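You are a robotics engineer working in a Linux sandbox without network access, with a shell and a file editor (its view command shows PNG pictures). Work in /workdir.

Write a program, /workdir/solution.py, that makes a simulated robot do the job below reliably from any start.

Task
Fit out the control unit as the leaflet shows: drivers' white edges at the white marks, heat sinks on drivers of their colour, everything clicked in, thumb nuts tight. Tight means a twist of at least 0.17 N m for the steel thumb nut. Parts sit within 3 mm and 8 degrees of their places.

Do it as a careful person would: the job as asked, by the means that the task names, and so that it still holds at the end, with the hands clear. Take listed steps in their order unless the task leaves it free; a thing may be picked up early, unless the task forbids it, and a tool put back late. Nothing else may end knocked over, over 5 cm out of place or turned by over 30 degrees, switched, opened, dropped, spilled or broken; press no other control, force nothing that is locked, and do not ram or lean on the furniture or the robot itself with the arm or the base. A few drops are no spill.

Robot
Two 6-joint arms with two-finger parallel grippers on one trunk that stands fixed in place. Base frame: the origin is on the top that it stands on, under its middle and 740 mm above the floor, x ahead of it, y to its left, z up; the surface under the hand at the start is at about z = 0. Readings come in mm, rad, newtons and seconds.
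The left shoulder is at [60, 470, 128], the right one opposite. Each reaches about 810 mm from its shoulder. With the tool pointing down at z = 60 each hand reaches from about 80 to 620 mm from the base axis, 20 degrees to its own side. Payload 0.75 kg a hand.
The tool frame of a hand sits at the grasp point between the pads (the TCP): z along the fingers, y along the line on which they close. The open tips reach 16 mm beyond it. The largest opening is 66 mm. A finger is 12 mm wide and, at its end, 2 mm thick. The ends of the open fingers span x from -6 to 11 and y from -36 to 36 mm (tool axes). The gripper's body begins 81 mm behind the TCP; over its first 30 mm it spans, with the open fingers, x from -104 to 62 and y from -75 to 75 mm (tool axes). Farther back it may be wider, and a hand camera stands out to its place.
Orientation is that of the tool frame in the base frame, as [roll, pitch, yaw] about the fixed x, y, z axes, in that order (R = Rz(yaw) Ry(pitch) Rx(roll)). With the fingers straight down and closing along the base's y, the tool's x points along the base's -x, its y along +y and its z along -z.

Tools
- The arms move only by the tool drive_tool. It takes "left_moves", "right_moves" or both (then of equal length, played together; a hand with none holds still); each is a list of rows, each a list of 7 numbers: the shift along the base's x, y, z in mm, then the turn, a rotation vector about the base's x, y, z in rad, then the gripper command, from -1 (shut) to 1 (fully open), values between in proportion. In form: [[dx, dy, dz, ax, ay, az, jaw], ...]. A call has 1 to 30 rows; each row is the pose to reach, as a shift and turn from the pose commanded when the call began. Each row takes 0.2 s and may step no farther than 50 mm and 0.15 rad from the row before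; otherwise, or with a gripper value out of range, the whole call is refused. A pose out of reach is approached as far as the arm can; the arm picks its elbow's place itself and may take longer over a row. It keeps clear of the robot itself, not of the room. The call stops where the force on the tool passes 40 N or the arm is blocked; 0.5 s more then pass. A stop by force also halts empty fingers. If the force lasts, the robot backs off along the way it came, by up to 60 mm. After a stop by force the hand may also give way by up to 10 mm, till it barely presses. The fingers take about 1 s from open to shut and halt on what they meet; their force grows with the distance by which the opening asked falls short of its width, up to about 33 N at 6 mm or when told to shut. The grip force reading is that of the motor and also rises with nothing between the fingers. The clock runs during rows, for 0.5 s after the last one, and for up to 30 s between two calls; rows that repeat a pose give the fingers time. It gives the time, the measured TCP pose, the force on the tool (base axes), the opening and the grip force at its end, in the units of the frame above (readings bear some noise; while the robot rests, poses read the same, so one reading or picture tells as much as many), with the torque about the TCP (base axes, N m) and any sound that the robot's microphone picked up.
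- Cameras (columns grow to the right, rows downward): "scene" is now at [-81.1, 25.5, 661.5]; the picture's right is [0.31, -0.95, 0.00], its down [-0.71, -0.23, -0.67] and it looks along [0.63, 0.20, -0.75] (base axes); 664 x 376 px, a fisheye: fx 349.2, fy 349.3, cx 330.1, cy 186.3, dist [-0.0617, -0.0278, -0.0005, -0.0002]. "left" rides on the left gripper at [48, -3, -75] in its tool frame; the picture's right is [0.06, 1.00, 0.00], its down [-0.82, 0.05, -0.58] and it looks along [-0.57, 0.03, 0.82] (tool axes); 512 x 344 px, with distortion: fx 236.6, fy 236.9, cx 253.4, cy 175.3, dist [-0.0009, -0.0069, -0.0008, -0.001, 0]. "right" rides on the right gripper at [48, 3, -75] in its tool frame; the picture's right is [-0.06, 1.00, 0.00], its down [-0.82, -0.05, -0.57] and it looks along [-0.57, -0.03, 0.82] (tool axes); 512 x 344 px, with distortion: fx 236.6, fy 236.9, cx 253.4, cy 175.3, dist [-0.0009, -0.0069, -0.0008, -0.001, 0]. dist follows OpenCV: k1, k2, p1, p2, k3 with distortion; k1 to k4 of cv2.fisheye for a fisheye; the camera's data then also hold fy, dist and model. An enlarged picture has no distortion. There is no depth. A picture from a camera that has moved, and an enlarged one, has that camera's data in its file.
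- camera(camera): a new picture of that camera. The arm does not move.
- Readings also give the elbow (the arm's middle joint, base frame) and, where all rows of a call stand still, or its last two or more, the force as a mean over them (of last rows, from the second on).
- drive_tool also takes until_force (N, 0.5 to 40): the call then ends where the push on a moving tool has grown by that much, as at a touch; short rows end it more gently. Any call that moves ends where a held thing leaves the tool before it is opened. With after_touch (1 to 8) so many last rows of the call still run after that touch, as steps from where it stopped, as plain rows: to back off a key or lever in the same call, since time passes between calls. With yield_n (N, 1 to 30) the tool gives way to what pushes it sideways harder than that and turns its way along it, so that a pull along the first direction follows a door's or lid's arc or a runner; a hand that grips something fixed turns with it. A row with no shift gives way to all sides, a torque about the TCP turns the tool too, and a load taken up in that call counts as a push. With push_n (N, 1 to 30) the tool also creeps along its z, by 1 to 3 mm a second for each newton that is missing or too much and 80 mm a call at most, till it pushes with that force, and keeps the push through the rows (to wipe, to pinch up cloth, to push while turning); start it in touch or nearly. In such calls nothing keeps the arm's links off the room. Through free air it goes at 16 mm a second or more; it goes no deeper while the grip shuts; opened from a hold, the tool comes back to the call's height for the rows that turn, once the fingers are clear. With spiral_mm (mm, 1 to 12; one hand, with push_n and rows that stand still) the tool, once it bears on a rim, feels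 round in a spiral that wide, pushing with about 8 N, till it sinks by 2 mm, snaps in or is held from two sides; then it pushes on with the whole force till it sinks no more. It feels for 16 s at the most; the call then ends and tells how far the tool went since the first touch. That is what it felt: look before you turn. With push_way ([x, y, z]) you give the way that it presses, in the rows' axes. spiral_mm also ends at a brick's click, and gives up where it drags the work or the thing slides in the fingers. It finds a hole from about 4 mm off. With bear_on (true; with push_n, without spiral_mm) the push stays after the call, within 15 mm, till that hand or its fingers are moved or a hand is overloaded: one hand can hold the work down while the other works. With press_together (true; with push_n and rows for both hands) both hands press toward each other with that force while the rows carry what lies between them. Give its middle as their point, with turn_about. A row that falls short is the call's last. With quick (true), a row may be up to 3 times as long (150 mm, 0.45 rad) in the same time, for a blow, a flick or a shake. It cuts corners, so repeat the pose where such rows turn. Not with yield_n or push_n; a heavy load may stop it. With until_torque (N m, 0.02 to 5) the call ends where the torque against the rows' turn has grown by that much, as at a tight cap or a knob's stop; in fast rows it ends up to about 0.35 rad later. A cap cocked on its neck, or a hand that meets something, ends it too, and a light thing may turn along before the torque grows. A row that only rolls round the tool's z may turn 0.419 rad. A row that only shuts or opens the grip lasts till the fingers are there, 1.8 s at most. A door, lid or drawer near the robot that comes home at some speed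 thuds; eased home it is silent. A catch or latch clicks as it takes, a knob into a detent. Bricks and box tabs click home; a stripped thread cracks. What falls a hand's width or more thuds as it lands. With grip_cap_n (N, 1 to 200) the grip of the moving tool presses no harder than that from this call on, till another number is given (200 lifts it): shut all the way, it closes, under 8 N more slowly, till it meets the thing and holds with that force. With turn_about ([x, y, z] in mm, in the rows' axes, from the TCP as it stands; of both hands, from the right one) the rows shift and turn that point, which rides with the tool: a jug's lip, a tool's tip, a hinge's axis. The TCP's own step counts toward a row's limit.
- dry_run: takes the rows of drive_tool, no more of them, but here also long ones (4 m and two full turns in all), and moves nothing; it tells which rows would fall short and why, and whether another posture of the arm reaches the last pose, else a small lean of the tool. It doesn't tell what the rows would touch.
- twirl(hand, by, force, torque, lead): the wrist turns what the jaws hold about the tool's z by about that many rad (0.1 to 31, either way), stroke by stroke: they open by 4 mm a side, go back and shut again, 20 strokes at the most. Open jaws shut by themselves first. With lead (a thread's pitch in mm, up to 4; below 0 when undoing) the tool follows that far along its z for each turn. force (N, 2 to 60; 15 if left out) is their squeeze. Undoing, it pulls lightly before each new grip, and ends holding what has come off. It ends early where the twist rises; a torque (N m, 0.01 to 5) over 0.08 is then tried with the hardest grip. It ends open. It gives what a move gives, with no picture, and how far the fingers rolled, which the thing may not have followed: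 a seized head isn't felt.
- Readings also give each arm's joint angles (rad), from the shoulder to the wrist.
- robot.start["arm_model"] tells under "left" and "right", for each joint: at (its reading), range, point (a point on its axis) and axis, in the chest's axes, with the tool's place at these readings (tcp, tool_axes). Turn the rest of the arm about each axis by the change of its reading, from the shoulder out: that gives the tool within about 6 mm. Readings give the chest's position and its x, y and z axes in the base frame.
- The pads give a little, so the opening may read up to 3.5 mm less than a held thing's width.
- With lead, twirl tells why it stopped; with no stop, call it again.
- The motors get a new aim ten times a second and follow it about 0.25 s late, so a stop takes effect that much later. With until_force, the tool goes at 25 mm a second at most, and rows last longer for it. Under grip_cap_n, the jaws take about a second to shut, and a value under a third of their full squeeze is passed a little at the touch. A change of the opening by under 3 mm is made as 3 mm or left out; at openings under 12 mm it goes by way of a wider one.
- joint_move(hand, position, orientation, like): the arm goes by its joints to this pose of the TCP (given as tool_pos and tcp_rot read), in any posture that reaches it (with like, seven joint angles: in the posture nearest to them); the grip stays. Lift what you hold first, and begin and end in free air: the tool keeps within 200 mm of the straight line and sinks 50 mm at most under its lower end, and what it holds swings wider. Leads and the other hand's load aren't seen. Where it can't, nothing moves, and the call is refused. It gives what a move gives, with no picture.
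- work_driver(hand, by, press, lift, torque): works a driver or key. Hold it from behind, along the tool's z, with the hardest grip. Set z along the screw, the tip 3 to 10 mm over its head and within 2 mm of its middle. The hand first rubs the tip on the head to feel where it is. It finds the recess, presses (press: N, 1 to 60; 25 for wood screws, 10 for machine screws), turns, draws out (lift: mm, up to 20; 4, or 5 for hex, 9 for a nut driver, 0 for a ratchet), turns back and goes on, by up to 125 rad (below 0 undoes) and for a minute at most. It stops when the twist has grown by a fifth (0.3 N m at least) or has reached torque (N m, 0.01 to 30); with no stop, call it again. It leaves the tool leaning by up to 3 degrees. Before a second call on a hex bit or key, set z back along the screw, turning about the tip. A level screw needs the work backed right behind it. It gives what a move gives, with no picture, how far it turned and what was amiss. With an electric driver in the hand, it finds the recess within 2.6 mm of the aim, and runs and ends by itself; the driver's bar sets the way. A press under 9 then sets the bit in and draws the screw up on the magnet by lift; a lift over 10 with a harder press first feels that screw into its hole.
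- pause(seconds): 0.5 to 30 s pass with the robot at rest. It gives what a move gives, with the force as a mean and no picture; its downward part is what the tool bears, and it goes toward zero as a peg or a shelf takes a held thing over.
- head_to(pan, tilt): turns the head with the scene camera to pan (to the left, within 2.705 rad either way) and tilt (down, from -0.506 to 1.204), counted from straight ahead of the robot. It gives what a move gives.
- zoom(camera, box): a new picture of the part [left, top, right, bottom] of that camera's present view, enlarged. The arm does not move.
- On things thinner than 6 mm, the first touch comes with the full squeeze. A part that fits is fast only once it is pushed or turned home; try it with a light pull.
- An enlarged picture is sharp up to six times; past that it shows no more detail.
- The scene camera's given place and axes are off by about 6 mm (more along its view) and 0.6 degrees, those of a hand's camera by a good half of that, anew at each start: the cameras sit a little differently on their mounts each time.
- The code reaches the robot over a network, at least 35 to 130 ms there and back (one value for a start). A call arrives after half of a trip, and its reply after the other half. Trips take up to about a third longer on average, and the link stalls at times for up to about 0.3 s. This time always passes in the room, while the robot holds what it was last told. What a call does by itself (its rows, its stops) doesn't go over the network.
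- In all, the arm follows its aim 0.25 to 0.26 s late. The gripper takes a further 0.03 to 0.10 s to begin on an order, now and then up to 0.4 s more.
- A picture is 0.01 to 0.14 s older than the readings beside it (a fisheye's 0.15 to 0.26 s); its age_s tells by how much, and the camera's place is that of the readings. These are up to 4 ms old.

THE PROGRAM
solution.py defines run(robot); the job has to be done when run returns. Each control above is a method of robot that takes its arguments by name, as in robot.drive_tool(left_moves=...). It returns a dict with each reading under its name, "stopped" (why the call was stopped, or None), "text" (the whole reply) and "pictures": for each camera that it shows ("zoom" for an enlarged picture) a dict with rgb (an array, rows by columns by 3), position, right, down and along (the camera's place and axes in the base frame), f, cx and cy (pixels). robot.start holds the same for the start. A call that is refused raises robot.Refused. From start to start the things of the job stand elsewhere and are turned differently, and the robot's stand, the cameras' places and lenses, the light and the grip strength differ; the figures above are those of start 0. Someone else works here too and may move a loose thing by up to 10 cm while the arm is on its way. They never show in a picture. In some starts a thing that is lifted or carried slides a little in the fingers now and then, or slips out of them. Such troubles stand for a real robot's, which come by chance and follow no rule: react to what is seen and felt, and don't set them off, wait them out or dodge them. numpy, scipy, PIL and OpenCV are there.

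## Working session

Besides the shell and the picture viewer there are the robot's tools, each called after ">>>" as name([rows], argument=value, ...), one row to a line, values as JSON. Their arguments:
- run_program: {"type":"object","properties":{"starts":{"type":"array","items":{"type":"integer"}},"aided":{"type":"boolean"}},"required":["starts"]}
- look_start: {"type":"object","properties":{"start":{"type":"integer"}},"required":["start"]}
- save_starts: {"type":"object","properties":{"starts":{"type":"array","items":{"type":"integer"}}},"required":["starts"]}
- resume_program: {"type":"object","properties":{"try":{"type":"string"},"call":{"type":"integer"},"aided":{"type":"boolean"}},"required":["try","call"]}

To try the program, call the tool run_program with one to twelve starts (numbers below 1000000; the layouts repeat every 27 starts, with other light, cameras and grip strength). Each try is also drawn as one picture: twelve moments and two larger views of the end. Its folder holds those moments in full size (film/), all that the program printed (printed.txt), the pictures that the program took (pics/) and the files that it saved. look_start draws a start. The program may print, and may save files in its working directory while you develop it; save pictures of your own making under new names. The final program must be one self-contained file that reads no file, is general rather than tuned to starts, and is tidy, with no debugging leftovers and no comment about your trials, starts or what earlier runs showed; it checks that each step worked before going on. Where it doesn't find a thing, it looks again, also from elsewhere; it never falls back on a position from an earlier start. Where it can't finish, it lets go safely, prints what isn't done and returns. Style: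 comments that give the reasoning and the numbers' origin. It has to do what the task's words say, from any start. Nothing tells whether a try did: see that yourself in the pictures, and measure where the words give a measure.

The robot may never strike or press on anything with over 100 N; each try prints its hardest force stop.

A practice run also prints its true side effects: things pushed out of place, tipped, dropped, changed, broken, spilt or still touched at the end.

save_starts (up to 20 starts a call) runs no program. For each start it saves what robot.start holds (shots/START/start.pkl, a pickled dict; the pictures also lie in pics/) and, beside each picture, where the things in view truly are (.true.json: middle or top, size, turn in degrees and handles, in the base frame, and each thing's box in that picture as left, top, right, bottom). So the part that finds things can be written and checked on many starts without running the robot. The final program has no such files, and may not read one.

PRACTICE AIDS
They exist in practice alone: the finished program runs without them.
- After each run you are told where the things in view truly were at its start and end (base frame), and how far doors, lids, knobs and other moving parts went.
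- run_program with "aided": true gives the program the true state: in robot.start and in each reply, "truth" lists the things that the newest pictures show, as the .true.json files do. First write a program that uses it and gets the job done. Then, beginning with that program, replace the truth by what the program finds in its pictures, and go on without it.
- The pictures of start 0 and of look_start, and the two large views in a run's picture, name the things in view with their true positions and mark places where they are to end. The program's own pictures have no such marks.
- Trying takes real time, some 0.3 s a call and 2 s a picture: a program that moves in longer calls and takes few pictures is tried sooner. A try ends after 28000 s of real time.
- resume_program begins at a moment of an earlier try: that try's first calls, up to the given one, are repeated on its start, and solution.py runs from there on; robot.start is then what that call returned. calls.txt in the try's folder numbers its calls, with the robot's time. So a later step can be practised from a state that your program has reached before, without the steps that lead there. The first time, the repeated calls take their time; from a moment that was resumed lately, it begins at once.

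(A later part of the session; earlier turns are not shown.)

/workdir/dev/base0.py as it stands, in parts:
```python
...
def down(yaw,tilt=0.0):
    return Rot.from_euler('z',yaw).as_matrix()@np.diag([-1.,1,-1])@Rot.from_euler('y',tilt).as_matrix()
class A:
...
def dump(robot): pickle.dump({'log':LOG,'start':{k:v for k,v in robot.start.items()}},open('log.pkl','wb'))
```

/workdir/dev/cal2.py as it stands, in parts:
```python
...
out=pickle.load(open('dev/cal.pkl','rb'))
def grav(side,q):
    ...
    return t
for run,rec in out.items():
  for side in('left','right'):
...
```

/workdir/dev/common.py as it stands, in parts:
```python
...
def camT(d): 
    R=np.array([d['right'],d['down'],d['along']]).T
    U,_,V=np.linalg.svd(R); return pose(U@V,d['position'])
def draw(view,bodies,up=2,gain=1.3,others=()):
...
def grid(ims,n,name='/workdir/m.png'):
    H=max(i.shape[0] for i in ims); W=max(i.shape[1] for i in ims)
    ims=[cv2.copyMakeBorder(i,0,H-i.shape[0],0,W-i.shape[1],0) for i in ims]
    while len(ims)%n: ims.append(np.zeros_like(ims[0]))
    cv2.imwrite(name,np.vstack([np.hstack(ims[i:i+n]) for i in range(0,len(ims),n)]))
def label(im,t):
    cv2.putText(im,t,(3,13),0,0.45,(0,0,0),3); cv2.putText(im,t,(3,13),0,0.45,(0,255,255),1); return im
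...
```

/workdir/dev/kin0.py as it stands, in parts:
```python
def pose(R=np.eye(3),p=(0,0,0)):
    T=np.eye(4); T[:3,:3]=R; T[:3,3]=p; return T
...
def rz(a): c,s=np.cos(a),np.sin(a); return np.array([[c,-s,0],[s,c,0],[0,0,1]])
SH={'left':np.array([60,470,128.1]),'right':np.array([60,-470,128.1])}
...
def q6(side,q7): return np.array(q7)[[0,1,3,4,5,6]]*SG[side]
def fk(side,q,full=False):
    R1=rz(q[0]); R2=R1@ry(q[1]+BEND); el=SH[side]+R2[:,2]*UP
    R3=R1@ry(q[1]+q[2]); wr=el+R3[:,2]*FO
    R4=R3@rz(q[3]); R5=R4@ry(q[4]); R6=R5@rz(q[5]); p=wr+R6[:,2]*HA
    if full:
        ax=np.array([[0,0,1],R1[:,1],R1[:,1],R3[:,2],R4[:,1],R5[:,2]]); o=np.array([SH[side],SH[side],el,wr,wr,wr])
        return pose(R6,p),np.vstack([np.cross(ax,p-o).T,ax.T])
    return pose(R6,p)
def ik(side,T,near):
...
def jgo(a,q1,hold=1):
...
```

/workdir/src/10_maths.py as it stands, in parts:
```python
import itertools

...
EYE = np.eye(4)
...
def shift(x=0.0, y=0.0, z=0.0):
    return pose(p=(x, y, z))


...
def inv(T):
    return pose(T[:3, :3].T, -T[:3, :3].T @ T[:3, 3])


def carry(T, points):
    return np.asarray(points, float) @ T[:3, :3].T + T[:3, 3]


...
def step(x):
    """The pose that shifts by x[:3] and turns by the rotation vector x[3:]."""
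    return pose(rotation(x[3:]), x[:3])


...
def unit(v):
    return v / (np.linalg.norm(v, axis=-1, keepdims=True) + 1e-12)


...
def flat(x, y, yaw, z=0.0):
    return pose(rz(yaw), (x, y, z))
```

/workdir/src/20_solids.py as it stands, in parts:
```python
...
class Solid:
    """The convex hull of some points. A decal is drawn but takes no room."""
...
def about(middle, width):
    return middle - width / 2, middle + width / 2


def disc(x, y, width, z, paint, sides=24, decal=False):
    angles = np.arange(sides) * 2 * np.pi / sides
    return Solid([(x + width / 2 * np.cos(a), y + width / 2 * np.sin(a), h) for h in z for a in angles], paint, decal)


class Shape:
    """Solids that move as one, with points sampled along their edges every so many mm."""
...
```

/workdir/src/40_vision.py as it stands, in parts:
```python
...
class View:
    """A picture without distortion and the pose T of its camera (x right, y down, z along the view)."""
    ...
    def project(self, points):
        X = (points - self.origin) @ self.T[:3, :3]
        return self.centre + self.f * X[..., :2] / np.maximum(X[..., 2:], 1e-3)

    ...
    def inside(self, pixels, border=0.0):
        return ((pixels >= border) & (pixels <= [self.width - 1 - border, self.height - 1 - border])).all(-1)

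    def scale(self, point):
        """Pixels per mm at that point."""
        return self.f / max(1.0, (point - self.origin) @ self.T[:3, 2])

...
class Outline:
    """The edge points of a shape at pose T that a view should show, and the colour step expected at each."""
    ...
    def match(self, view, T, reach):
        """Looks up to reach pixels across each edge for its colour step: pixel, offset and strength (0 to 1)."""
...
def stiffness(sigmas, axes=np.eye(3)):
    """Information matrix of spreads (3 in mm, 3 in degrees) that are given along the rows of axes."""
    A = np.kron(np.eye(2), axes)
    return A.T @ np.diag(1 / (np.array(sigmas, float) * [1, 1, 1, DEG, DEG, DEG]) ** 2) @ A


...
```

View /workdir/m.png

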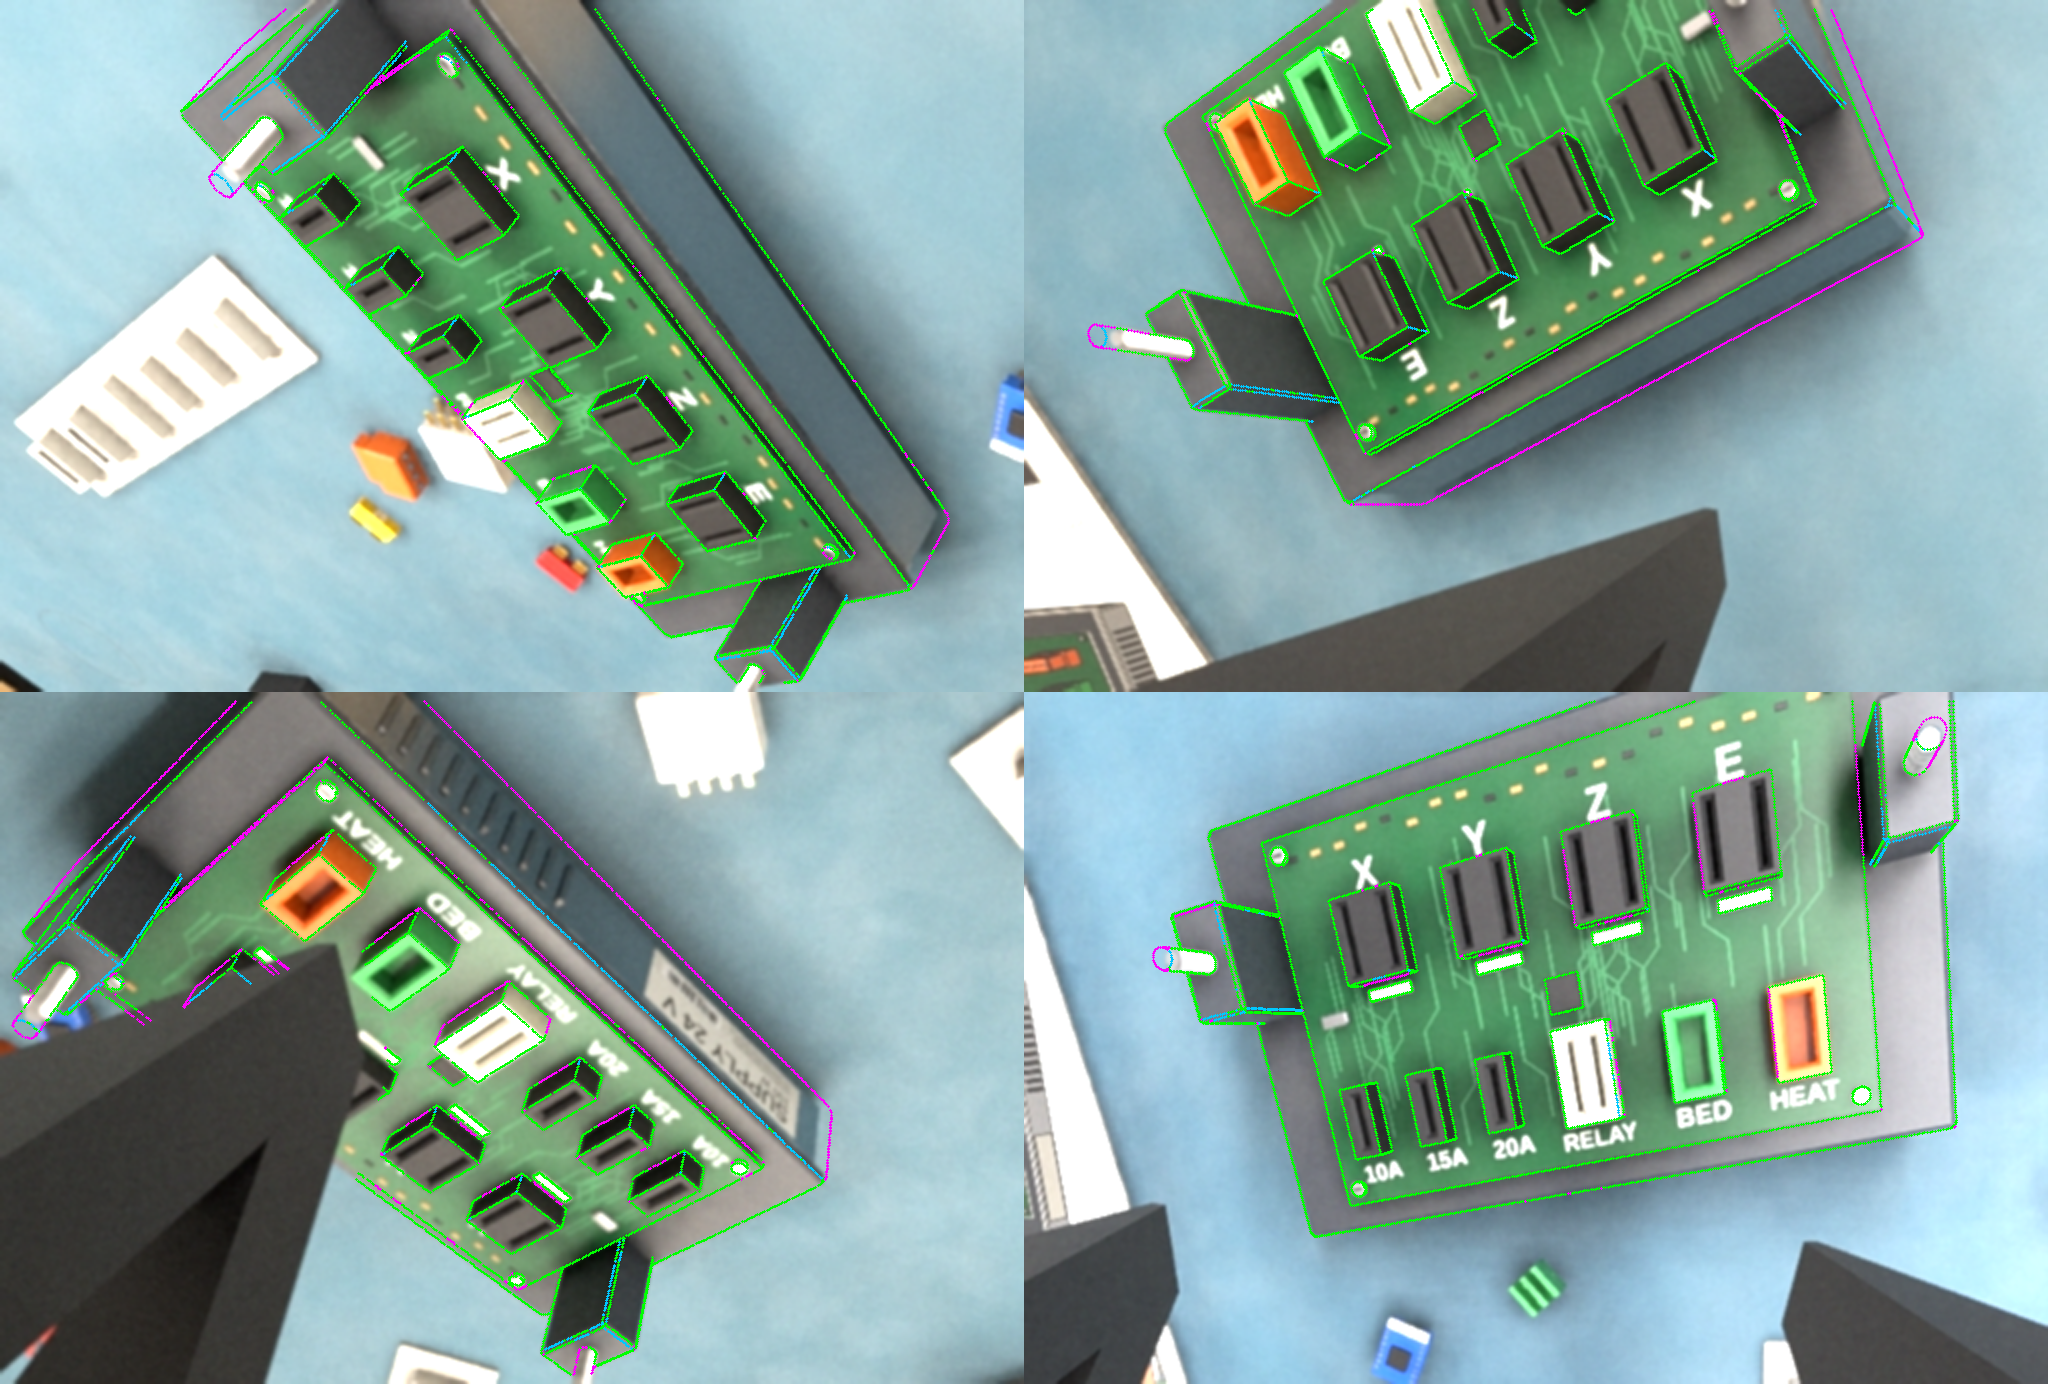

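```bash
cd /workdir; cat > dev/t1.py <<'E'
exec(open('dev/common.py').read())
log={d['name']:d for d in pickle.load(open('runs/005_start0/log.pkl','rb'))['log']}
ims=[]
for k in range(4):
    d=log[f'u{k}']; v=View(d,camT(d)); U=flat(387,133,np.pi); c=[]
    o=Outline(v,UNIT,U,most=250); s=v.scale(carry(U,[0,0,40]))
    for a in np.arange(-4,5)*10:
        for b in np.arange(-4,5)*10:
            for r in (-4,0,4):
                T=shift(*(v.T[:3,0]*a+v.T[:3,1]*b))@U@pose(rz(r*DEG)); c.append((o.match(v,T,6*s)[2].mean(),len(c),T))
    best=max((fit(v,UNIT,T,stiffness([20,20,20,5,5,5]),8,most=300) for _,_,T in sorted(c,reverse=True)[:10]),key=lambda f:f.score)
    T=fit(v,UNIT,best.T,stiffness([20,20,20,5,5,5]),3,most=1500).T
    for j in range(6):
        d=log[f'u{k}_{j}']; v=View(d,camT(d)); v.rgb=d['rgb'].astype('f4')
        for sx in(-95,95):
            p=v.project(carry(T,[sx,22,82]))
            if v.inside(p,25):
                sc=v.scale(carry(T,[sx,22,82])); h=16*sc; up=200/h
                im=cv2.warpAffine(d['rgb'][:,:,::-1],np.array([[up,0,200-up*p[0]],[0,up,200-up*p[1]]]),(400,400),flags=cv2.INTER_CUBIC)
                for z in (71,85,90,94):
                    for a in np.arange(24)*np.pi/12:
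                        q=(v.project(carry(T,[sx+3*np.cos(a),22+3*np.sin(a),z]))-p)*up+200; cv2.circle(im,tuple(q.round().astype(int).tolist()),1,(0,0,255),-1)
                ims.append(label(im,f'u{k}_{j} {sc:.1f}'))
grid(ims[:12],4)
E
rm -f m.png; python3 dev/t1.py
```

```text
Traceback (most recent call last):
  File "/workdir/dev/t1.py", line 24, in <module>
    grid(ims[:12],4)
    ~~~~^^^^^^^^^^^^
  File "<string>", line 19, in grid
ValueError: max() iterable argument is empty
```

View /workdir/m.png

```text
The path /workdir/m.png does not exist. Please provide a valid path.
```

```bash
cd /workdir; cat dev/base0.py dev/kin0.py > solution.py; cat >> solution.py <<'E'
def run(robot):
    a=A(robot,'left'); q0=np.array([0,0,1.5,0,1.5,0]); np.set_printoptions(precision=2,suppress=True,linewidth=150)
    def Q(p): return ik('left',pose(down(.3),p),q0)
    def show(t):
        q=ik('left',pose(a.R,a.p),q0); aim=ik('left',pose(a.cR,a.cp),q0)
        print(t,round(a.last['t'],2),a.p-a.cp,(q-aim)*1000)
    jgo(a,Q((330,130,230)))
    for rep in range(2):
        jgo(a,Q((330,130,200)),0); jgo(a,Q((330,130,180)),0); show('arr')
        for s in (.5,.5,.5,1,2,4,8):
            a.last=robot.pause(seconds=s); show('  p')
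        c=robot.camera(camera='left')['pictures']['left']; print('cam',(np.array(c['position'])-a.p)@a.R,c['age_s'])
    for k in range(6):
        jgo(a,Q((330,130,195)),0); jgo(a,Q((330+k*.5,130,180)),2); show('rep')
        c=robot.camera(camera='left')['pictures']['left']; print('cam',(np.array(c['position'])-a.p)@a.R,c['age_s'])
    for k in range(8):
        jgo(a,Q((332.5,130,179-k)),1); show('down1')
    for k in range(8):
        jgo(a,Q((333+k*.5,130,172)),1); show('x+')
    for k in range(8):
        jgo(a,Q((336-k*.5,130,172)),1); show('x-')
E
```

```text
(no output)
```

>>> run_program(starts=[0])

```text
start 0: the program ran to its end; ended at 86 s after 63 calls; force stops 0; side effects: none; picture: runs/009_start0/film.png
truly, at the start (base frame, mm): control unit middle [387.0, 133.0, 47.0], turned -180.0 degrees; fan bridge middle [524.0, 370.0, 7.0], turned 135.0 degrees; red motor driver middle [123.0, 327.0, 7.0], turned -14.0 degrees; green motor driver middle [332.0, 444.0, 7.0], turned -4.0 degrees; blue motor driver middle [253.0, 218.0, 7.0], turned -4.0 degrees; purple motor driver middle [197.0, 268.0, 12.0], turned -91.0 degrees; green heat sink middle [329.0, 250.0, 7.0], turned -21.0 degrees; blue heat sink middle [406.0, 548.0, 7.0], turned 127.0 degrees; purple heat sink middle [400.0, 316.0, 7.0], turned 18.0 degrees; red blade fuse middle [366.0, 3.0, 3.0], turned 27.0 degrees; blue blade fuse middle [228.0, 109.0, 3.0], turned -115.0 degrees; yellow blade fuse middle [193.0, -185.0, 3.0], turned 131.0 degrees; relay middle [432.0, -81.0, 7.0], turned 127.0 degrees; green terminal block middle [301.0, 10.0, 6.0], turned -36.0 degrees; orange terminal block middle [204.0, 37.0, 6.0], turned -145.0 degrees; steel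 thumb nut middle [484.0, -8.0, 7.0], turned 156.0 degrees
truly, at the end (base frame, mm): control unit middle [387.0, 133.0, 47.0], turned -180.0 degrees; fan bridge middle [524.0, 370.0, 7.0], turned 135.0 degrees; red motor driver middle [123.0, 327.0, 7.0], turned -14.0 degrees; green motor driver middle [332.0, 444.0, 7.0], turned -4.0 degrees; blue motor driver middle [253.0, 218.0, 7.0], turned -4.0 degrees; purple motor driver middle [197.0, 268.0, 12.0], turned -91.0 degrees; red heat sink middle [286.0, 350.0, 7.0], turned -97.0 degrees; green heat sink middle [329.0, 250.0, 7.0], turned -21.0 degrees; blue heat sink middle [406.0, 548.0, 7.0], turned 127.0 degrees; red blade fuse middle [366.0, 3.0, 3.0], turned 27.0 degrees; blue blade fuse middle [228.0, 109.0, 3.0], turned -115.0 degrees; yellow blade fuse middle [193.0, -185.0, 3.0], turned 131.0 degrees; relay middle [432.0, -81.0, 7.0], turned 127.0 degrees; green terminal block middle [301.0, 10.0, 6.0], turned -36.0 degrees; orange terminal block middle [204.0, 37.0, 6.0], turned -145.0 degrees; steel thumb nut middle [484.0, -8.0, 7.0], turned 156.0 degrees
 -2.03 10.44  6.96 -3.1 ]
  p 29.7 [-1.1  0.7  1.7] [-5.96 -2.74 -1.67 10.8   7.32 -3.33]
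  p 31.3 [-1.   0.6  1.1] [-5.92 -2.09 -0.6  10.8   5.6  -3.31]
  p 34.0 [-1.1  0.7  0.7] [-6.29 -1.17 -0.59 11.52  6.54 -3.74]
  p 38.6 [-1.4  1.   0.2] [-5.55 -2.02  2.3   9.65  5.21 -2.88]
  p 47.2 [-1.3  0.9 -0.7] [-5.84  0.03  2.35 10.37  4.98 -3.24]
cam [ 47.76  -2.87 -73.27] 0.036
rep 49.4 [-0.9 -0.1  2. ] [-6.73 -0.16 -6.4  10.79  9.49 -4.08]
cam [ 47.56  -2.98 -72.95] 0.044
rep 51.6 [-1.2  0.   1.1] [-7.13 -0.88 -2.36 10.8   6.15 -4.51]
cam [ 47.68  -3.04 -73.45] 0.048
rep 53.8 [-1.2  0.   1.4] [-7.82 -2.12 -1.54 12.31  4.93 -5.31]
cam [ 47.66  -3.18 -73.45] 0.025
rep 56.0 [-1.8 -0.2  0.7] [-8.32 -2.19  0.88 10.43  3.31 -7.69]
cam [ 47.5   -2.76 -73.55] 0.043
rep 58.2 [-1.8 -0.5  1.8] [-8.84 -3.21 -1.31 10.65  4.29 -8.19]
cam [ 48.    -3.05 -73.4 ] 0.027
rep 60.5 [-2.  -0.2  2.7] [-8.77 -4.7  -2.15 10.65  6.6  -8.08]
cam [ 47.93  -3.17 -73.19] 0.044
down1 61.6 [-1.8 -0.4  2.5] [-8.69 -3.69 -2.95 10.65  6.4  -8.04]
down1 62.7 [-1.7 -0.5  2.9] [-8.65 -3.32 -4.83 10.65  7.9  -8.02]
down1 63.7 [-1.5 -0.5  3.5] [-7.96 -4.38 -5.29  9.93  7.56 -7.29]
down1 64.8 [-1.6 -0.3  2.9] [-7.85 -5.02 -2.36  9.93  5.26 -7.24]
down1 65.8 [-1.4 -0.3  2.7] [-7.49 -4.55 -2.37  9.94  4.8  -6.92]
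down1 66.8 [-1.6  0.   2.6] [-7.76 -4.5  -2.11 10.66  6.36 -7.28]
down1 67.8 [-1.5 -0.1  3. ] [-7.72 -4.15 -3.95 10.66  7.85 -7.26]
down1 68.9 [-1.7  0.4  2.7] [-7.54 -5.24 -1.37 11.03  7.28 -7.16]
x+ 69.9 [-2.2  0.4  2.4] [-8.   -5.98  0.71 10.09  6.3  -7.55]
x+ 71.0 [-2.7  0.5  2.2] [-8.75 -7.28  3.28 10.1   5.03 -8.3 ]
x+ 72.0 [-2.7  0.8  1.8] [-8.31 -7.98  5.65 10.1   3.35 -7.88]
x+ 73.1 [-3.2  0.8  1.7] [-9.2  -9.04  7.54 10.1   2.52 -8.77]
x+ 74.1 [-3.2  1.1  1.5] [-8.76 -9.81  9.34 10.1   1.48 -8.34]
x+ 75.1 [-3.4  1.   1.2] [-9.59 -8.59  8.58 10.83  2.88 -9.23]
x+ 76.1 [-3.6  1.   1. ] [-9.94 -8.97  9.82 10.83  2.02 -9.58]
x+ 77.2 [-4.  1.  1.] [-10.64  -9.86  11.12  10.83   1.6  -10.29]
x- 78.2 [-3.4  0.9  1. ] [-9.72 -8.27  8.78 10.83  2.34 -9.36]
x- 79.2 [-2.9  1.   0.9] [-8.69 -7.4   7.85 10.83  2.41 -8.34]
x- 80.3 [-2.4  1.   0.7] [-7.8  -6.24  6.81 10.83  2.28 -7.46]
x- 81.3 [-1.9  1.1  0.5] [-6.77 -5.34  6.17 10.83  2.03 -6.43]
x- 82.3 [-1.4  1.1  0.4] [-5.88 -4.21  4.85 10.83  2.21 -5.54]
x- 83.5 [-0.7  1.2  0.1] [-4.82 -1.56  1.99 11.57  4.28 -4.56]
x- 84.6 [-0.4  1.2 -0.1] [-4.29 -0.83  1.6  11.57  3.95 -4.03]
x- 85.6 [ 0.   1.2 -0.3] [-3.57  0.11  0.89 11.57  3.72 -3.33]
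```

```bash
cd /workdir; head -20 runs/009_start0/printed.txt; cat runs/004_start0/printed.txt | head -70; sed -n '/^def run/,$p' runs/004_start0/solution.py
```

```text
arr 3.7 [-0.7  1.   5.2] [-4.07 -8.36 -5.25  9.2   9.62 -3.25]
  p 4.8 [-0.7  0.9  4. ] [-4.21 -7.81 -2.03  9.2   5.86 -3.43]
  p 5.9 [-0.8  1.   3.7] [-4.59 -6.92 -2.31  9.93  7.12 -3.85]
  p 7.1 [-1.   1.1  3.3] [-5.24 -7.81  0.31 10.86  5.01 -2.59]
  p 8.7 [-1.1  1.1  2.8] [-5.42 -7.9   2.12 10.86  3.3  -2.79]
  p 11.3 [-1.1  1.1  2.6] [-4.89 -6.04  0.08  9.71  6.05 -2.17]
  p 15.9 [-1.1  1.2  1.4] [-5.08 -4.7   2.17 10.44  4.5  -2.45]
  p 24.5 [-1.2  1.   0.6] [-5.71 -3.5   3.11 10.8   3.3  -3.13]
cam [ 47.49  -3.1  -73.45] 0.033
arr 26.4 [-0.7  0.4  2.7] [-5.5  -1.94 -6.17 10.43 10.08 -2.81]
  p 27.5 [-0.9  0.5  2.2] [-5.72 -2.53 -3.64 10.43  8.15 -3.05]
  p 28.6 [-1.   0.6  1.9] [-5.75 -2.95 -2.03 10.44  6.96 -3.1 ]
  p 29.7 [-1.1  0.7  1.7] [-5.96 -2.74 -1.67 10.8   7.32 -3.33]
  p 31.3 [-1.   0.6  1.1] [-5.92 -2.09 -0.6  10.8   5.6  -3.31]
  p 34.0 [-1.1  0.7  0.7] [-6.29 -1.17 -0.59 11.52  6.54 -3.74]
  p 38.6 [-1.4  1.   0.2] [-5.55 -2.02  2.3   9.65  5.21 -2.88]
  p 47.2 [-1.3  0.9 -0.7] [-5.84  0.03  2.35 10.37  4.98 -3.24]
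cam [ 47.76  -2.87 -73.27] 0.036
rep 49.4 [-0.9 -0.1  2. ] [-6.73 -0.16 -6.4  10.79  9.49 -4.08]
cam [ 47.56  -2.98 -72.95] 0.044
def run(robot):
    rng=np.random.default_rng(0)
    rec=[]
    def log(a,tag):
        r=a.last; s=a.side
        rec.append(dict(tag=tag,side=s,t=r['t'],cp=a.cp.copy(),cR=a.cR.copy(),p=a.p,R=a.R,q=q6(s,r[s+'_joint angles']),F=np.r_[r[s+'_force'],r[s+'_ft_torque']]))
    for side,P in (('left',[(250,300,120),(380,60,200)]),('right',[(300,-200,120)])):
        a=A(robot,side)
        for p in P:
            a.cmd(p,down(0)); log(a,'go')
            for k in range(3): a.last=robot.pause(seconds=1.0); log(a,'pause')
            qc=ik(side,pose(a.cR,a.cp),q6(side,a.last[side+'_joint angles']))
            # all joints step together, back and forth
            for sg,n in ((1,14),(-1,20),(1,12)):
                for k in range(n):
                    qc=qc+sg*0.003*np.array([1,1,-1,1,1,1])
                    T=fk(side,qc); a.cmd(T[:3,3],T[:3,:3]); log(a,'step')
                for k in range(3): a.last=robot.pause(seconds=2.0); log(a,'pause')
        a.cmd((300,450 if side=='left' else -450,250),down(0))
    pickle.dump(rec,open('rec.pkl','wb'))
```

```bash
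cd /workdir; cat > src/30_models.py <<'E'

# ------------------------------------------------------------------ the things of the job
# All sizes were measured from close pictures. A part's origin is the middle of the face that it sits on
# when it is fitted, with z up and x along the unit.

PCB_TOP, POST_TOP, STUD_TOP = 36.6, 70.6, 94.0
BACK_ROW, FRONT_ROW, POST_X = 22.0, -30.0, 95.0
# The leaflet's order, from the unit's -x end.
DRIVER_X = {'red': -54.0, 'green': -18.0, 'blue': 18.0, 'purple': 54.0}
FUSE_X = {'red': -70.0, 'blue': -47.0, 'yellow': -24.0}
RELAY_X = 4.0
BLOCK_X = {'green': 36.0, 'orange': 65.0}
SOCKET_TOP = {'driver': 45.05, 'fuse': 46.55, 'relay': 45.6, 'block': 47.6}
CHIP_TOP, CHIP_Y, BRIDGE_TOP, NUT_TOP = 7.5, 1.5, 8.8, 13.0
SIDES = (-1, 1)


def unit_solids():
    def socket(kind, x, y, width, depth, paint):
        return box(about(x, width), about(y, depth), (PCB_TOP, SOCKET_TOP[kind]), paint)

    solids = [box(210, 130, (0, 31.5), 'case'), box(170, 112.1, (34, PCB_TOP), 'pcb'),
              box(10, about(-6, 10), (PCB_TOP, 37.3), 'black'), socket('relay', RELAY_X, FRONT_ROW, 16.2, 28.1, 'white')]
    for x in DRIVER_X.values():
        solids += [socket('driver', x, BACK_ROW, 20, 24, 'black'), box(about(x, 14.3), (4.85, 8.1), (PCB_TOP, 36.8), 'white')]
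    solids += [socket('fuse', x, FRONT_ROW, 9, 22, 'black') for x in FUSE_X.values()]
    solids += [socket('block', x, FRONT_ROW, 14.1, 25.1, colour) for colour, x in BLOCK_X.items()]
    for side in SIDES:
        solids += [box(about(side * POST_X, 16), about(BACK_ROW, 30), (30, POST_TOP), 'case', 0.9),
                   disc(side * POST_X, BACK_ROW, 5.8, (POST_TOP, 91), 'white', 12)]
        solids += [disc(side * 80, y, 5, (PCB_TOP, 38), 'steel', 10) for y in (-51, 51)]
    return solids


def driver_solids(colour):
    solids = [box(18, 25, (4, 5.4), colour), box(17, (-12.5, -8.9), (4, 5.85), 'white'),
              box(9, about(CHIP_Y, 9), (5, CHIP_TOP), 'black', 0.4)]
    for side in SIDES:
        solids += [box(about(side * 6.35, 4.3), 23.7, (0, 4), colour)]
        solids += [box(about(side * 6.35, 0.65), about((k - 3.5) * 2.54, 0.65), (-5.8, 0), 'brass') for k in range(8)]
    return solids


def sink_solids(colour):
    return [box(14, 14, (0, 3.6), colour)] + [box(14, about(y, 2.4), (3, 13), colour) for y in (-5.8, 0, 5.8)]


def fuse_solids(colour):
    return [box(4, 18, (0, 11), colour, 0.6), box(5, 19, (10.4, 12.4), colour, 0.3)] + [
        box(0.6, about(side * 4.7, 5.3), (-6.6, 0), 'brass') for side in SIDES]


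def relay_solids(colour):
    return [box(14, 28, (0, 24), colour, 0.8)] + [box(about(side * 3.2, 0.6), about((k - 1.5) * 5.85, 2.6), (-5.8, 0), 'brass')
                                                   for side in SIDES for k in range(4)]


def block_solids(colour):
    return [box(12, 22, (0, 15), colour, 0.8), box(7, 18, (-7.8, 1), colour, 0.5)]


def bridge_solids(colour):
    solids, top = [], (BRIDGE_TOP - 1, BRIDGE_TOP + 0.02)
    for s in SIDES:
        solids += [box((s * 28, s * 106), 26, (0, BRIDGE_TOP), colour), disc(s * POST_X, 0, 6.8, top, 'hole', 16, decal=True)]
        for t in SIDES:
            solids += [box((s * 21.9, s * 24.8), (t * 13, t * 24.8), (top[0], 13), colour),
                       box((s * 13, s * 20.5), (t * 21.9, t * 24.8), (top[0], 13), colour)]
    # The plate in the middle, as wedges round its hole.
    ways = [np.array([np.cos(a), np.sin(a)]) for a in np.arange(17) * np.pi / 8]
    for pair in zip(ways, ways[1:]):
        ring = [p for way in pair for p in (17.2 * way, way / np.abs(way).max() * [28, 25])]
        solids.append(Solid([(*p, z) for p in ring for z in (0, BRIDGE_TOP)], colour))
    return solids


def nut_solids(colour):
    return [disc(0, 0, 23.4, (4, NUT_TOP), colour), disc(0, 0, 14, (0, 4), colour, 12),
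            disc(0, 0, 6.3, (12, NUT_TOP + 0.02), 'hole', 16, decal=True)]


def fan_solids(colour):
    return [box(40, 40, (0, 15), colour), disc(0, 0, 17.5, (14, 15.02), 'white', decal=True)]


UNIT = Shape(unit_solids(), 1.5)

# ------------------------------------------------------------------ the hand, in its tool frame

TIP = np.array([3.3, 0.0, 16.0])        # the middle between the fingers' ends, which are 10 mm wide


def finger_solids(opening):
    """Each finger is an A-frame. From its end, the inner face falls back by 0.10 mm a mm and the outer by 0.46."""
    solids = []
    for side in SIDES:
        def prism(*corners):
            return Solid([(x, side * (opening / 2 + y), z) for x, z in corners
                          for y in (0.103 * (16 - max(z, -34)), 1.8 + 0.455 * (16 - max(z, -34)))], 'finger')

        solids += [prism((3.3, 16), (8.3, 16), (17.9, -34), (8.2, -34), (2, -1.5)),
                   prism((3.3, 16), (-1.7, 16), (-20.1, -34), (-9.9, -34), (2, -1.5)),
                   prism((17.9, -34), (8.2, -34), (19, -58), (27, -60), (29, -52), (27, -46)),
                   prism((-20.1, -34), (-9.9, -34), (-18, -58), (-28, -58)), prism((-27, -56), (26, -56), (22, -70), (-22, -70))]
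    return solids


@functools.cache
def fingers(opening):
    return Shape(finger_solids(opening), 0.7)
E
sed -i 's/^import itertools/import functools\nimport itertools/' src/10_maths.py
cat > dev/cal3.py <<'E'
exec(open('dev/common.py').read())
FT=pickle.load(open('dev/finger3.pkl','rb'))[1][-4:]
cal=pickle.load(open('dev/cal.pkl','rb')); out={}
for ri,run in enumerate(cal):
    L=pickle.load(open(run+'/log.pkl','rb'))['log']; ds=[d for d in L if d['name'].startswith('c_')]
    M={}
    for si,side in enumerate(('left','right')):
        d=[d for d in L if d['name'].startswith('f_'+side)][0]
        M[side]=inv(FT[2*ri+si]@shift(-.6,0,0))@inv(pose(d['tR'],d['tp']))@camT(d)
    rec=[]
    for d,r in zip(ds,cal[run]):
        if r['score']<.4: continue
        v=View(d,EYE); F=[(fingers(round(d['w'])),inv(M[d['side']]))]
        f=fit(v,UNIT,r['CU'],stiffness([20,20,20,5,5,5]),2,others=F,blind=F,most=1500)
        rec.append(dict(r,CU=f.T,info=f.info,score=f.score,M=M[d['side']]))
    out[run]=rec; print(np.round([r['score'] for r in rec],2)[:20])
    ims=[]
    for d in [d for d in L if d['name'].startswith('f_')][:10]:
        if d['w']>1: ims.append(draw(View(d,M[d['side']]),[(fingers(d['w']),EYE)],up=1,gain=1.6))
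grid(ims,3)
pickle.dump(out,open('dev/cal3.pkl','wb'))
E
rm -f m.png; python3 dev/cal3.py
```

```text
[0.68 0.69 0.61 0.71 0.74 0.75 0.72 0.62 0.6  0.72 0.65 0.73 0.67 0.47 0.51 0.64 0.69 0.58 0.63 0.6 ]
[0.6  0.68 0.52 0.66 0.7  0.8  0.8  0.77 0.71 0.7  0.61 0.76 0.77 0.49 0.71 0.81 0.74 0.78 0.71 0.71]
```

View /workdir/m.png

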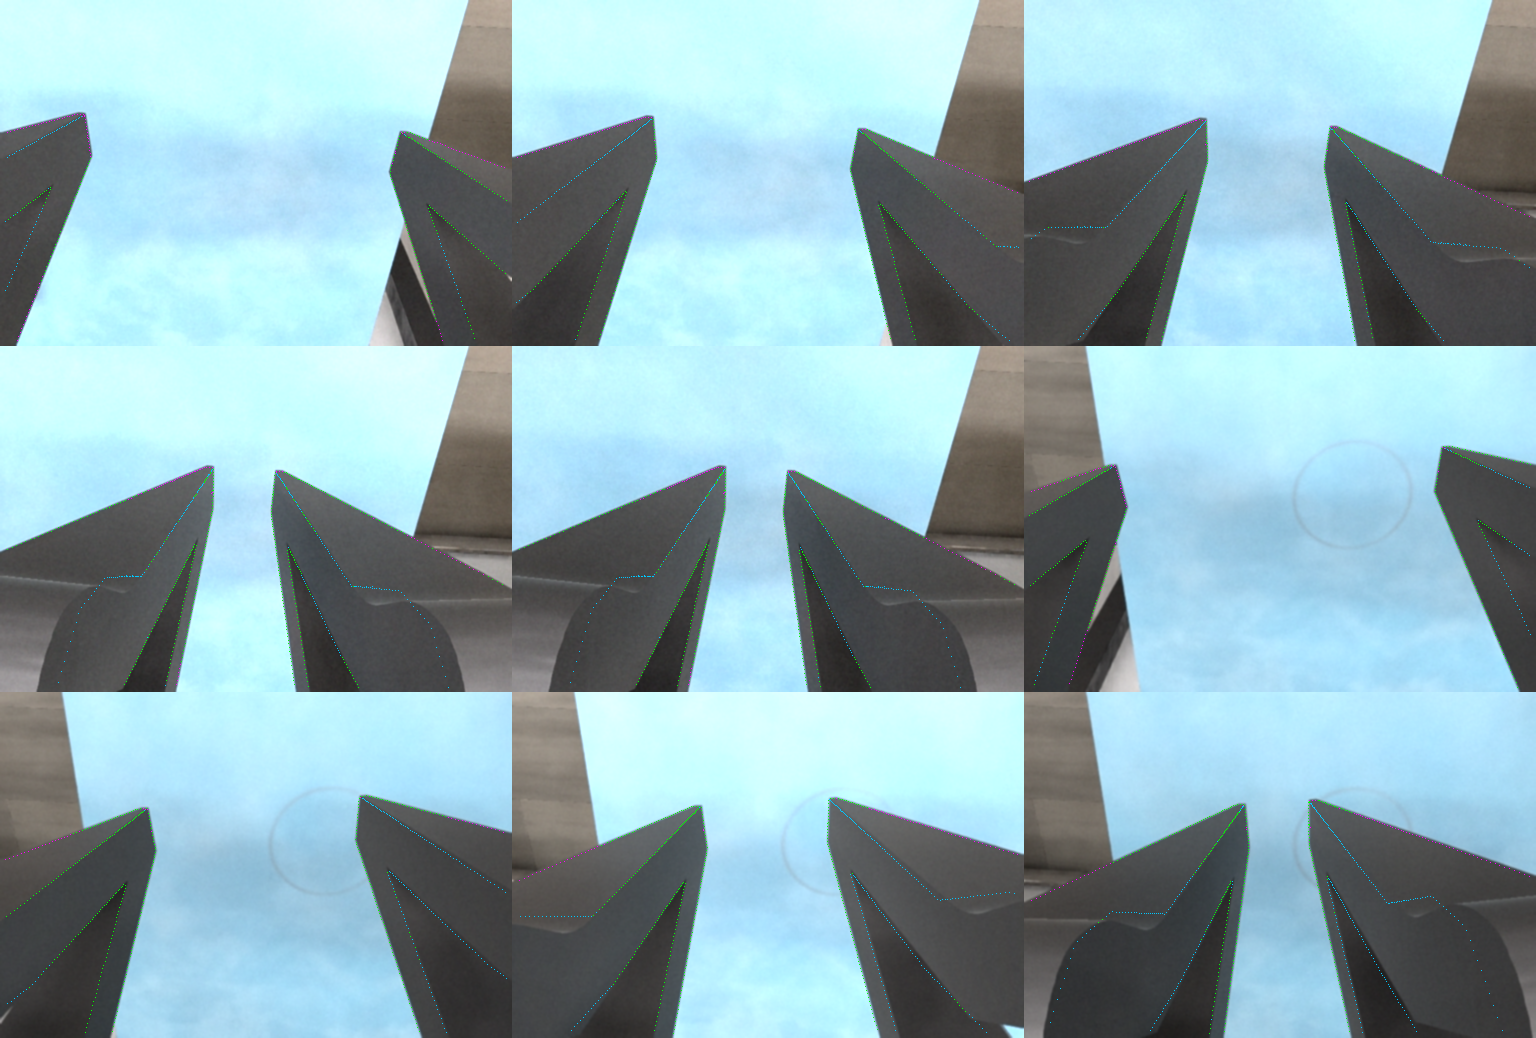

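```bash
cd /workdir; cat > dev/cal4.py <<'E'
s=open('dev/cal2.py').read().replace('cal.pkl','cal3.pkl'); exec(s[:s.index('for run,rec')])
for run,rec in out.items():
  for side in('left','right'):
    R=[r for r in rec if r['side']==side]
    Mn=[inv(r['tool'])@r['cam'] for r in R]; Mn=Mn[0]@step(np.mean([gap(Mn[0],m) for m in Mn],0))
    for i,r in enumerate(R):
        r['qq']=ik(side,r['cam']@inv(Mn),q6(side,r['q'])); r['dir']=np.sign(r['qq']-R[i-1]['qq']) if i else np.zeros(6); r['g']=grav(side,r['qq'])
    R=[r for r in R if r['score']>.5]
    M=R[0]['M']; U0=R[0]['U']
    blocks={'off':6,'mount':6,'U':3,'sag':6,'back':6,'base':6,'sgn':6,'gain':6,'tilt':2,'z':1,'len':3}
    def res(x,use):
        global UP,FO,HA
        p={k:np.zeros(n) for k,n in blocks.items()}; i=0
        for k in use: p[k]=x[i:i+blocks[k]]; i+=blocks[k]
        U=U0@flat(p['U'][0],p['U'][1],p['U'][2]*DEG,p['z'][0])@step([0,0,0,*p['tilt']*DEG,0]); o=[]
        sc=np.array([1,1,1,DEG,DEG,DEG]); B=shift(*SH[side])@step(p['base']*sc)@shift(*-SH[side])
        UP,FO,HA=np.array([305.94,300,200])+p['len']
        for r in R:
            q=r['qq']+DEG*(p['off']+p['sag']*r['g']+p['back']*r['dir']+p['sgn']*np.tanh(r['g']/.05)+p['gain']*(r['qq']-[0,0,1.5,0,1.5,0]))
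            T=B@fk(side,q)@step(p['mount']*sc); Us=T@M@r['CU']; g=gap(U,Us)
            o.append(np.r_[g[:3]+np.cross(g[3:],[0,0,40]),g[3:]/DEG*4])
        UP,FO,HA=305.94,300,200
        return np.r_[np.ravel(o),x*.05]
    print('==',run,side,len(R))
    for use in (['off','U'],['off','U','sag'],['off','U','sag','z'],['off','U','sag','mount'],['off','U','sag','back'],['off','U','sag','sgn'],['off','U','sag','z','tilt'],['off','U','sag','gain'],['off','U','sag','len']):
        n=sum(blocks[k] for k in use); s=least_squares(res,np.zeros(n),args=(use,),loss='soft_l1',max_nfev=15)
        e=s.fun[:-n].reshape(-1,6); print(use[2:],'rms',(np.sqrt((e**2).mean(0))/[1,1,1,4,4,4]).round(2),'last',s.x[15 if len(use)>3 else 9:].round(2),'off' if len(use)<4 else '',s.x[:9].round(1) if len(use)<4 else '')
E
python3 dev/cal4.py
```

```text
== runs/007_start11 left 33
[] rms [0.6  0.8  1.03 0.31 0.48 0.16] last [] off [ 1.2  0.4  0.5 -0.6  2.3  0.3 -3.4  4.9  1.2]
['sag'] rms [0.61 1.03 1.01 0.28 0.44 0.2 ] last [ 0.    0.    0.17 -0.45 -0.83  0.49] off [ 1.2  0.6 -0.2 -0.5  2.3  0.3 -2.4  3.3  1.2]
['sag', 'z'] rms [0.63 1.11 0.83 0.22 0.34 0.15] last [2.51]  
['sag', 'mount'] rms [0.63 0.52 0.47 0.1  0.25 0.06] last [-0.06  0.44  4.06 -0.   -0.35  0.17]  
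['sag', 'back'] rms [0.83 1.21 0.98 0.26 0.44 0.21] last [-0.04 -0.02 -0.02 -0.08 -0.07  0.04]  
['sag', 'sgn'] rms [0.52 0.99 1.08 0.3  0.44 0.15] last [ 0.    0.26 -0.21 -0.   -0.02  0.3 ]  
['sag', 'z', 'tilt'] rms [1.12 1.72 0.96 0.23 0.29 0.13] last [0.9  0.09 0.36]  
['sag', 'gain'] rms [0.66 0.95 0.98 0.22 0.31 0.15] last [-0.49 -0.41 -0.32 -0.22 -0.3  -0.03]  
['sag', 'len'] rms [0.7  0.89 0.86 0.24 0.33 0.11] last [-2.37 -0.81  0.11]  
== runs/007_start11 right 34
[] rms [0.75 0.99 1.07 0.32 0.37 0.22] last [] off [ 0.4  0.4  0.6 -2.3  1.  -3.6 -1.3 -2.9 -0. ]
['sag'] rms [0.78 1.   0.96 0.32 0.34 0.24] last [ 0.    0.03 -0.18  0.19  0.17 -0.83] off [ 0.4  0.1  1.5 -2.3  0.9 -3.6 -1.7 -3.8  0. ]
['sag', 'z'] rms [0.67 0.66 0.57 0.13 0.16 0.07] last [6.91]  
['sag', 'mount'] rms [0.61 0.65 0.44 0.16 0.2  0.12] last [-1.   -0.14  4.93  0.07 -0.1  -1.87]  
['sag', 'back'] rms [0.8  1.   0.92 0.31 0.33 0.25] last [-0.02 -0.01 -0.01 -0.06 -0.02  0.04]  
['sag', 'sgn'] rms [0.82 0.97 0.88 0.32 0.32 0.25] last [-0.    0.16  0.54 -0.11  0.08  0.44]  
['sag', 'z', 'tilt'] rms [0.87 0.83 1.01 0.17 0.31 0.09] last [ 1.1  -0.42  0.39]  
['sag', 'gain'] rms [0.9  1.   0.73 0.19 0.26 0.14] last [-0.69  0.47 -0.47 -0.17 -0.23  0.03]  
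['sag', 'len'] rms [0.98 0.98 0.67 0.16 0.18 0.13] last [-2.6  -1.4   2.02]  
== runs/007_start13 left 34
[] rms [0.79 0.79 0.95 0.35 0.34 0.24] last [] off [-0.5  0.2  0.8  2.  -0.1 -0.9  0.8 -3.   0.1]
['sag'] rms [0.8  0.76 0.84 0.34 0.33 0.26] last [ 0.    0.05  0.16  0.06 -0.29 -0.28] off [-0.5 -0.2  0.4  2.  -0.1 -0.9  1.  -3.5  0.1]
['sag', 'z'] rms [0.54 0.5  0.53 0.18 0.26 0.07] last [5.73]  
['sag', 'mount'] rms [0.46 0.41 0.44 0.16 0.2  0.08] last [-0.39  0.15  4.57 -0.07 -0.21 -0.44]  
['sag', 'back'] rms [0.79 0.71 0.82 0.33 0.31 0.26] last [-0.02 -0.06 -0.05 -0.01  0.05 -0.  ]  
['sag', 'sgn'] rms [0.77 0.76 0.82 0.33 0.33 0.24] last [-0.   -0.08  0.16 -0.03  0.11  1.88]  
['sag', 'z', 'tilt'] rms [0.52 0.42 0.49 0.16 0.21 0.08] last [ 5.05 -0.02 -0.27]  
['sag', 'gain'] rms [0.83 0.82 0.72 0.23 0.26 0.18] last [-0.6  -0.04 -0.43 -0.37 -0.18 -0.03]  
['sag', 'len'] rms [0.83 0.71 0.64 0.21 0.24 0.12] last [-2.28 -2.23  1.24]  
== runs/007_start13 right 28
[] rms [0.64 0.75 1.24 0.46 0.33 0.24] last [] off [ 1.9  0.7  0.2 -4.6 -1.3 -3.2  0.5  1.4  0.6]
['sag'] rms [0.7  0.74 1.   0.49 0.23 0.2 ] last [-0.    0.02 -0.02  0.68  0.07 -4.5 ] off [ 1.9  0.3  0.5 -4.6 -1.2 -3.1  1.3  3.   0.6]
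['sag', 'z'] rms [0.65 0.54 0.67 0.2  0.23 0.12] last [6.47]  
['sag', 'mount'] rms [0.41 0.49 0.58 0.21 0.11 0.15] last [-0.59 -0.25  3.29 -0.25  0.12 -1.54]  
['sag', 'back'] rms [0.94 0.63 1.06 0.44 0.27 0.21] last [-0.05  0.02 -0.01 -0.02  0.04 -0.  ]  
['sag', 'sgn'] rms [0.65 0.76 0.88 0.48 0.23 0.21] last [0.   1.52 0.71 0.03 0.04 0.36]  
['sag', 'z', 'tilt'] rms [0.53 0.47 0.58 0.18 0.18 0.11] last [ 8.46 -0.06  0.42]  
['sag', 'gain'] rms [0.81 0.66 0.79 0.27 0.2  0.13] last [-0.81  0.12 -0.11  0.55  0.37 -0.01]  
['sag', 'len'] rms [0.77 0.69 0.64 0.25 0.2  0.17] last [-0.95 -1.06  3.54]  
```

```bash
cd /workdir; python3 - <<'E'
s=open('dev/cal4.py').read()
a=s.index("    for use in ("); 
s=s[:a]+'''    for use in (['off','U','z'],['off','U','z','sag'],['off','U','z','mount'],['off','U','z','sag','mount'],['off','U','z','tilt'],['off','U','z','back'],['off','U','z','len']):
        n=sum(blocks[k] for k in use); x=np.zeros(n); x[9]=4
        for it in range(5):
            r=res(x,use); J=np.array([(res(x+1e-3*e,use)-r)/1e-3 for e in np.eye(n)]).T; w=1/(1+(r/1.0)**2) if it>1 else np.ones(len(r))
            x=x-np.linalg.solve(J.T@(J*w[:,None]),J.T@(w*r))
        e=res(x,use)[:-n].reshape(-1,6); print(use[3:],'rms',(np.sqrt((e**2).mean(0))/[1,1,1,4,4,4]).round(2),'z',x[9].round(1),x[10:].round(2),x[:9].round(1) if len(use)<4 else '')
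'''
open('dev/cal4.py','w').write(s)
E
python3 dev/cal4.py
```

```text
== runs/007_start11 left 33
[] rms [0.69 0.79 1.01 0.23 0.36 0.11] z 3.5 [] [ 1.3  0.2  0.2 -0.6  2.6  0.3 -3.2  4.6  1.2]
['sag'] rms [0.54 0.71 0.76 0.25 0.28 0.08] z 4.5 [ 0.    0.03  0.26 -0.5  -0.79  2.31] 
['mount'] rms [0.36 0.32 0.5  0.08 0.22 0.05] z 3.5 [ 0.1   0.31  1.49 -0.04 -0.33  0.17] 
['sag', 'mount'] rms [0.34 0.31 0.45 0.08 0.2  0.05] z 4.6 [ 0.    0.01  0.07 -0.22 -0.32 -0.61  0.18  0.26  0.44 -0.05 -0.3   0.16] 
['tilt'] rms [0.64 0.67 0.78 0.21 0.21 0.11] z 1.9 [0.08 0.51] 
['back'] rms [0.71 0.73 0.98 0.23 0.34 0.1 ] z 3.6 [-0.01 -0.02 -0.09 -0.01 -0.06 -0.  ] 
['len'] rms [0.63 0.69 0.94 0.24 0.31 0.11] z 3.4 [-1.98 -3.31 -1.67] 
== runs/007_start11 right 34
[] rms [0.73 0.72 0.61 0.12 0.15 0.07] z 6.8 [] [ 0.4  0.1  0.1 -2.3  1.5 -3.7 -1.1 -2.4  0. ]
['sag'] rms [0.7  0.66 0.58 0.13 0.16 0.07] z 6.9 [ 0.    0.   -0.05 -0.09 -0.    1.32] 
['mount'] rms [0.35 0.34 0.35 0.12 0.15 0.07] z 7.1 [-0.86 -0.3  -0.13  0.05 -0.02 -1.86] 
['sag', 'mount'] rms [0.33 0.35 0.35 0.13 0.15 0.07] z 7.0 [ 0.   -0.   -0.04 -0.01  0.1   0.37 -0.87 -0.29  0.03  0.05 -0.02 -1.86] 
['tilt'] rms [0.71 0.56 0.57 0.11 0.1  0.06] z 6.9 [0.13 0.23] 
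['back'] rms [0.7  0.71 0.62 0.11 0.15 0.07] z 6.8 [ 0.01  0.    0.01 -0.02 -0.01 -0.  ] 
['len'] rms [0.58 0.71 0.58 0.11 0.15 0.07] z 7.0 [-1.87 -1.69 -2.4 ] 
== runs/007_start13 left 34
[] rms [0.56 0.55 0.68 0.17 0.26 0.08] z 5.4 [] [-0.5 -0.1  0.2  1.9  0.4 -1.   0.8 -2.8  0.1]
['sag'] rms [0.53 0.48 0.52 0.18 0.26 0.07] z 5.7 [ 0.    0.02  0.09 -0.29 -0.21  0.76] 
['mount'] rms [0.25 0.25 0.41 0.11 0.2  0.04] z 5.0 [-0.1   0.04  0.94 -0.11 -0.17 -0.47] 
['sag', 'mount'] rms [0.24 0.25 0.4  0.11 0.2  0.04] z 4.9 [ 0.    0.01  0.08  0.02 -0.    0.04 -0.09  0.03  1.02 -0.1  -0.18 -0.47] 
['tilt'] rms [0.55 0.45 0.55 0.16 0.21 0.08] z 4.4 [-0.11 -0.32] 
['back'] rms [0.52 0.55 0.7  0.17 0.26 0.07] z 5.4 [ 0.01 -0.03 -0.04  0.01  0.01  0.02] 
['len'] rms [0.55 0.46 0.59 0.17 0.26 0.07] z 5.2 [-0.68 -1.7  -0.62] 
== runs/007_start13 right 28
[] rms [0.64 0.57 0.76 0.21 0.28 0.12] z 6.7 [] [ 2.   0.2 -0.1 -4.6 -0.9 -3.1  0.5  1.4  0.6]
['sag'] rms [0.64 0.52 0.67 0.21 0.23 0.12] z 6.3 [ 0.    0.01 -0.01  0.47  0.12 -0.31] 
['mount'] rms [0.25 0.33 0.44 0.1  0.21 0.05] z 7.3 [-0.53 -0.26 -0.93 -0.23  0.2  -1.52] 
['sag', 'mount'] rms [0.27 0.36 0.39 0.1  0.11 0.06] z 5.5 [ 0.    0.02  0.07  0.55  0.21 -0.47 -0.64 -0.35  0.66 -0.25  0.18 -1.51] 
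['tilt'] rms [0.55 0.5  0.58 0.19 0.19 0.11] z 10.3 [-0.24  0.54] 
['back'] rms [0.64 0.56 0.74 0.21 0.28 0.12] z 6.6 [-0.01  0.02  0.   -0.01  0.01 -0.01] 
['len'] rms [0.66 0.56 0.75 0.21 0.28 0.12] z 7.4 [ 0.22  0.06 -0.51] 
```

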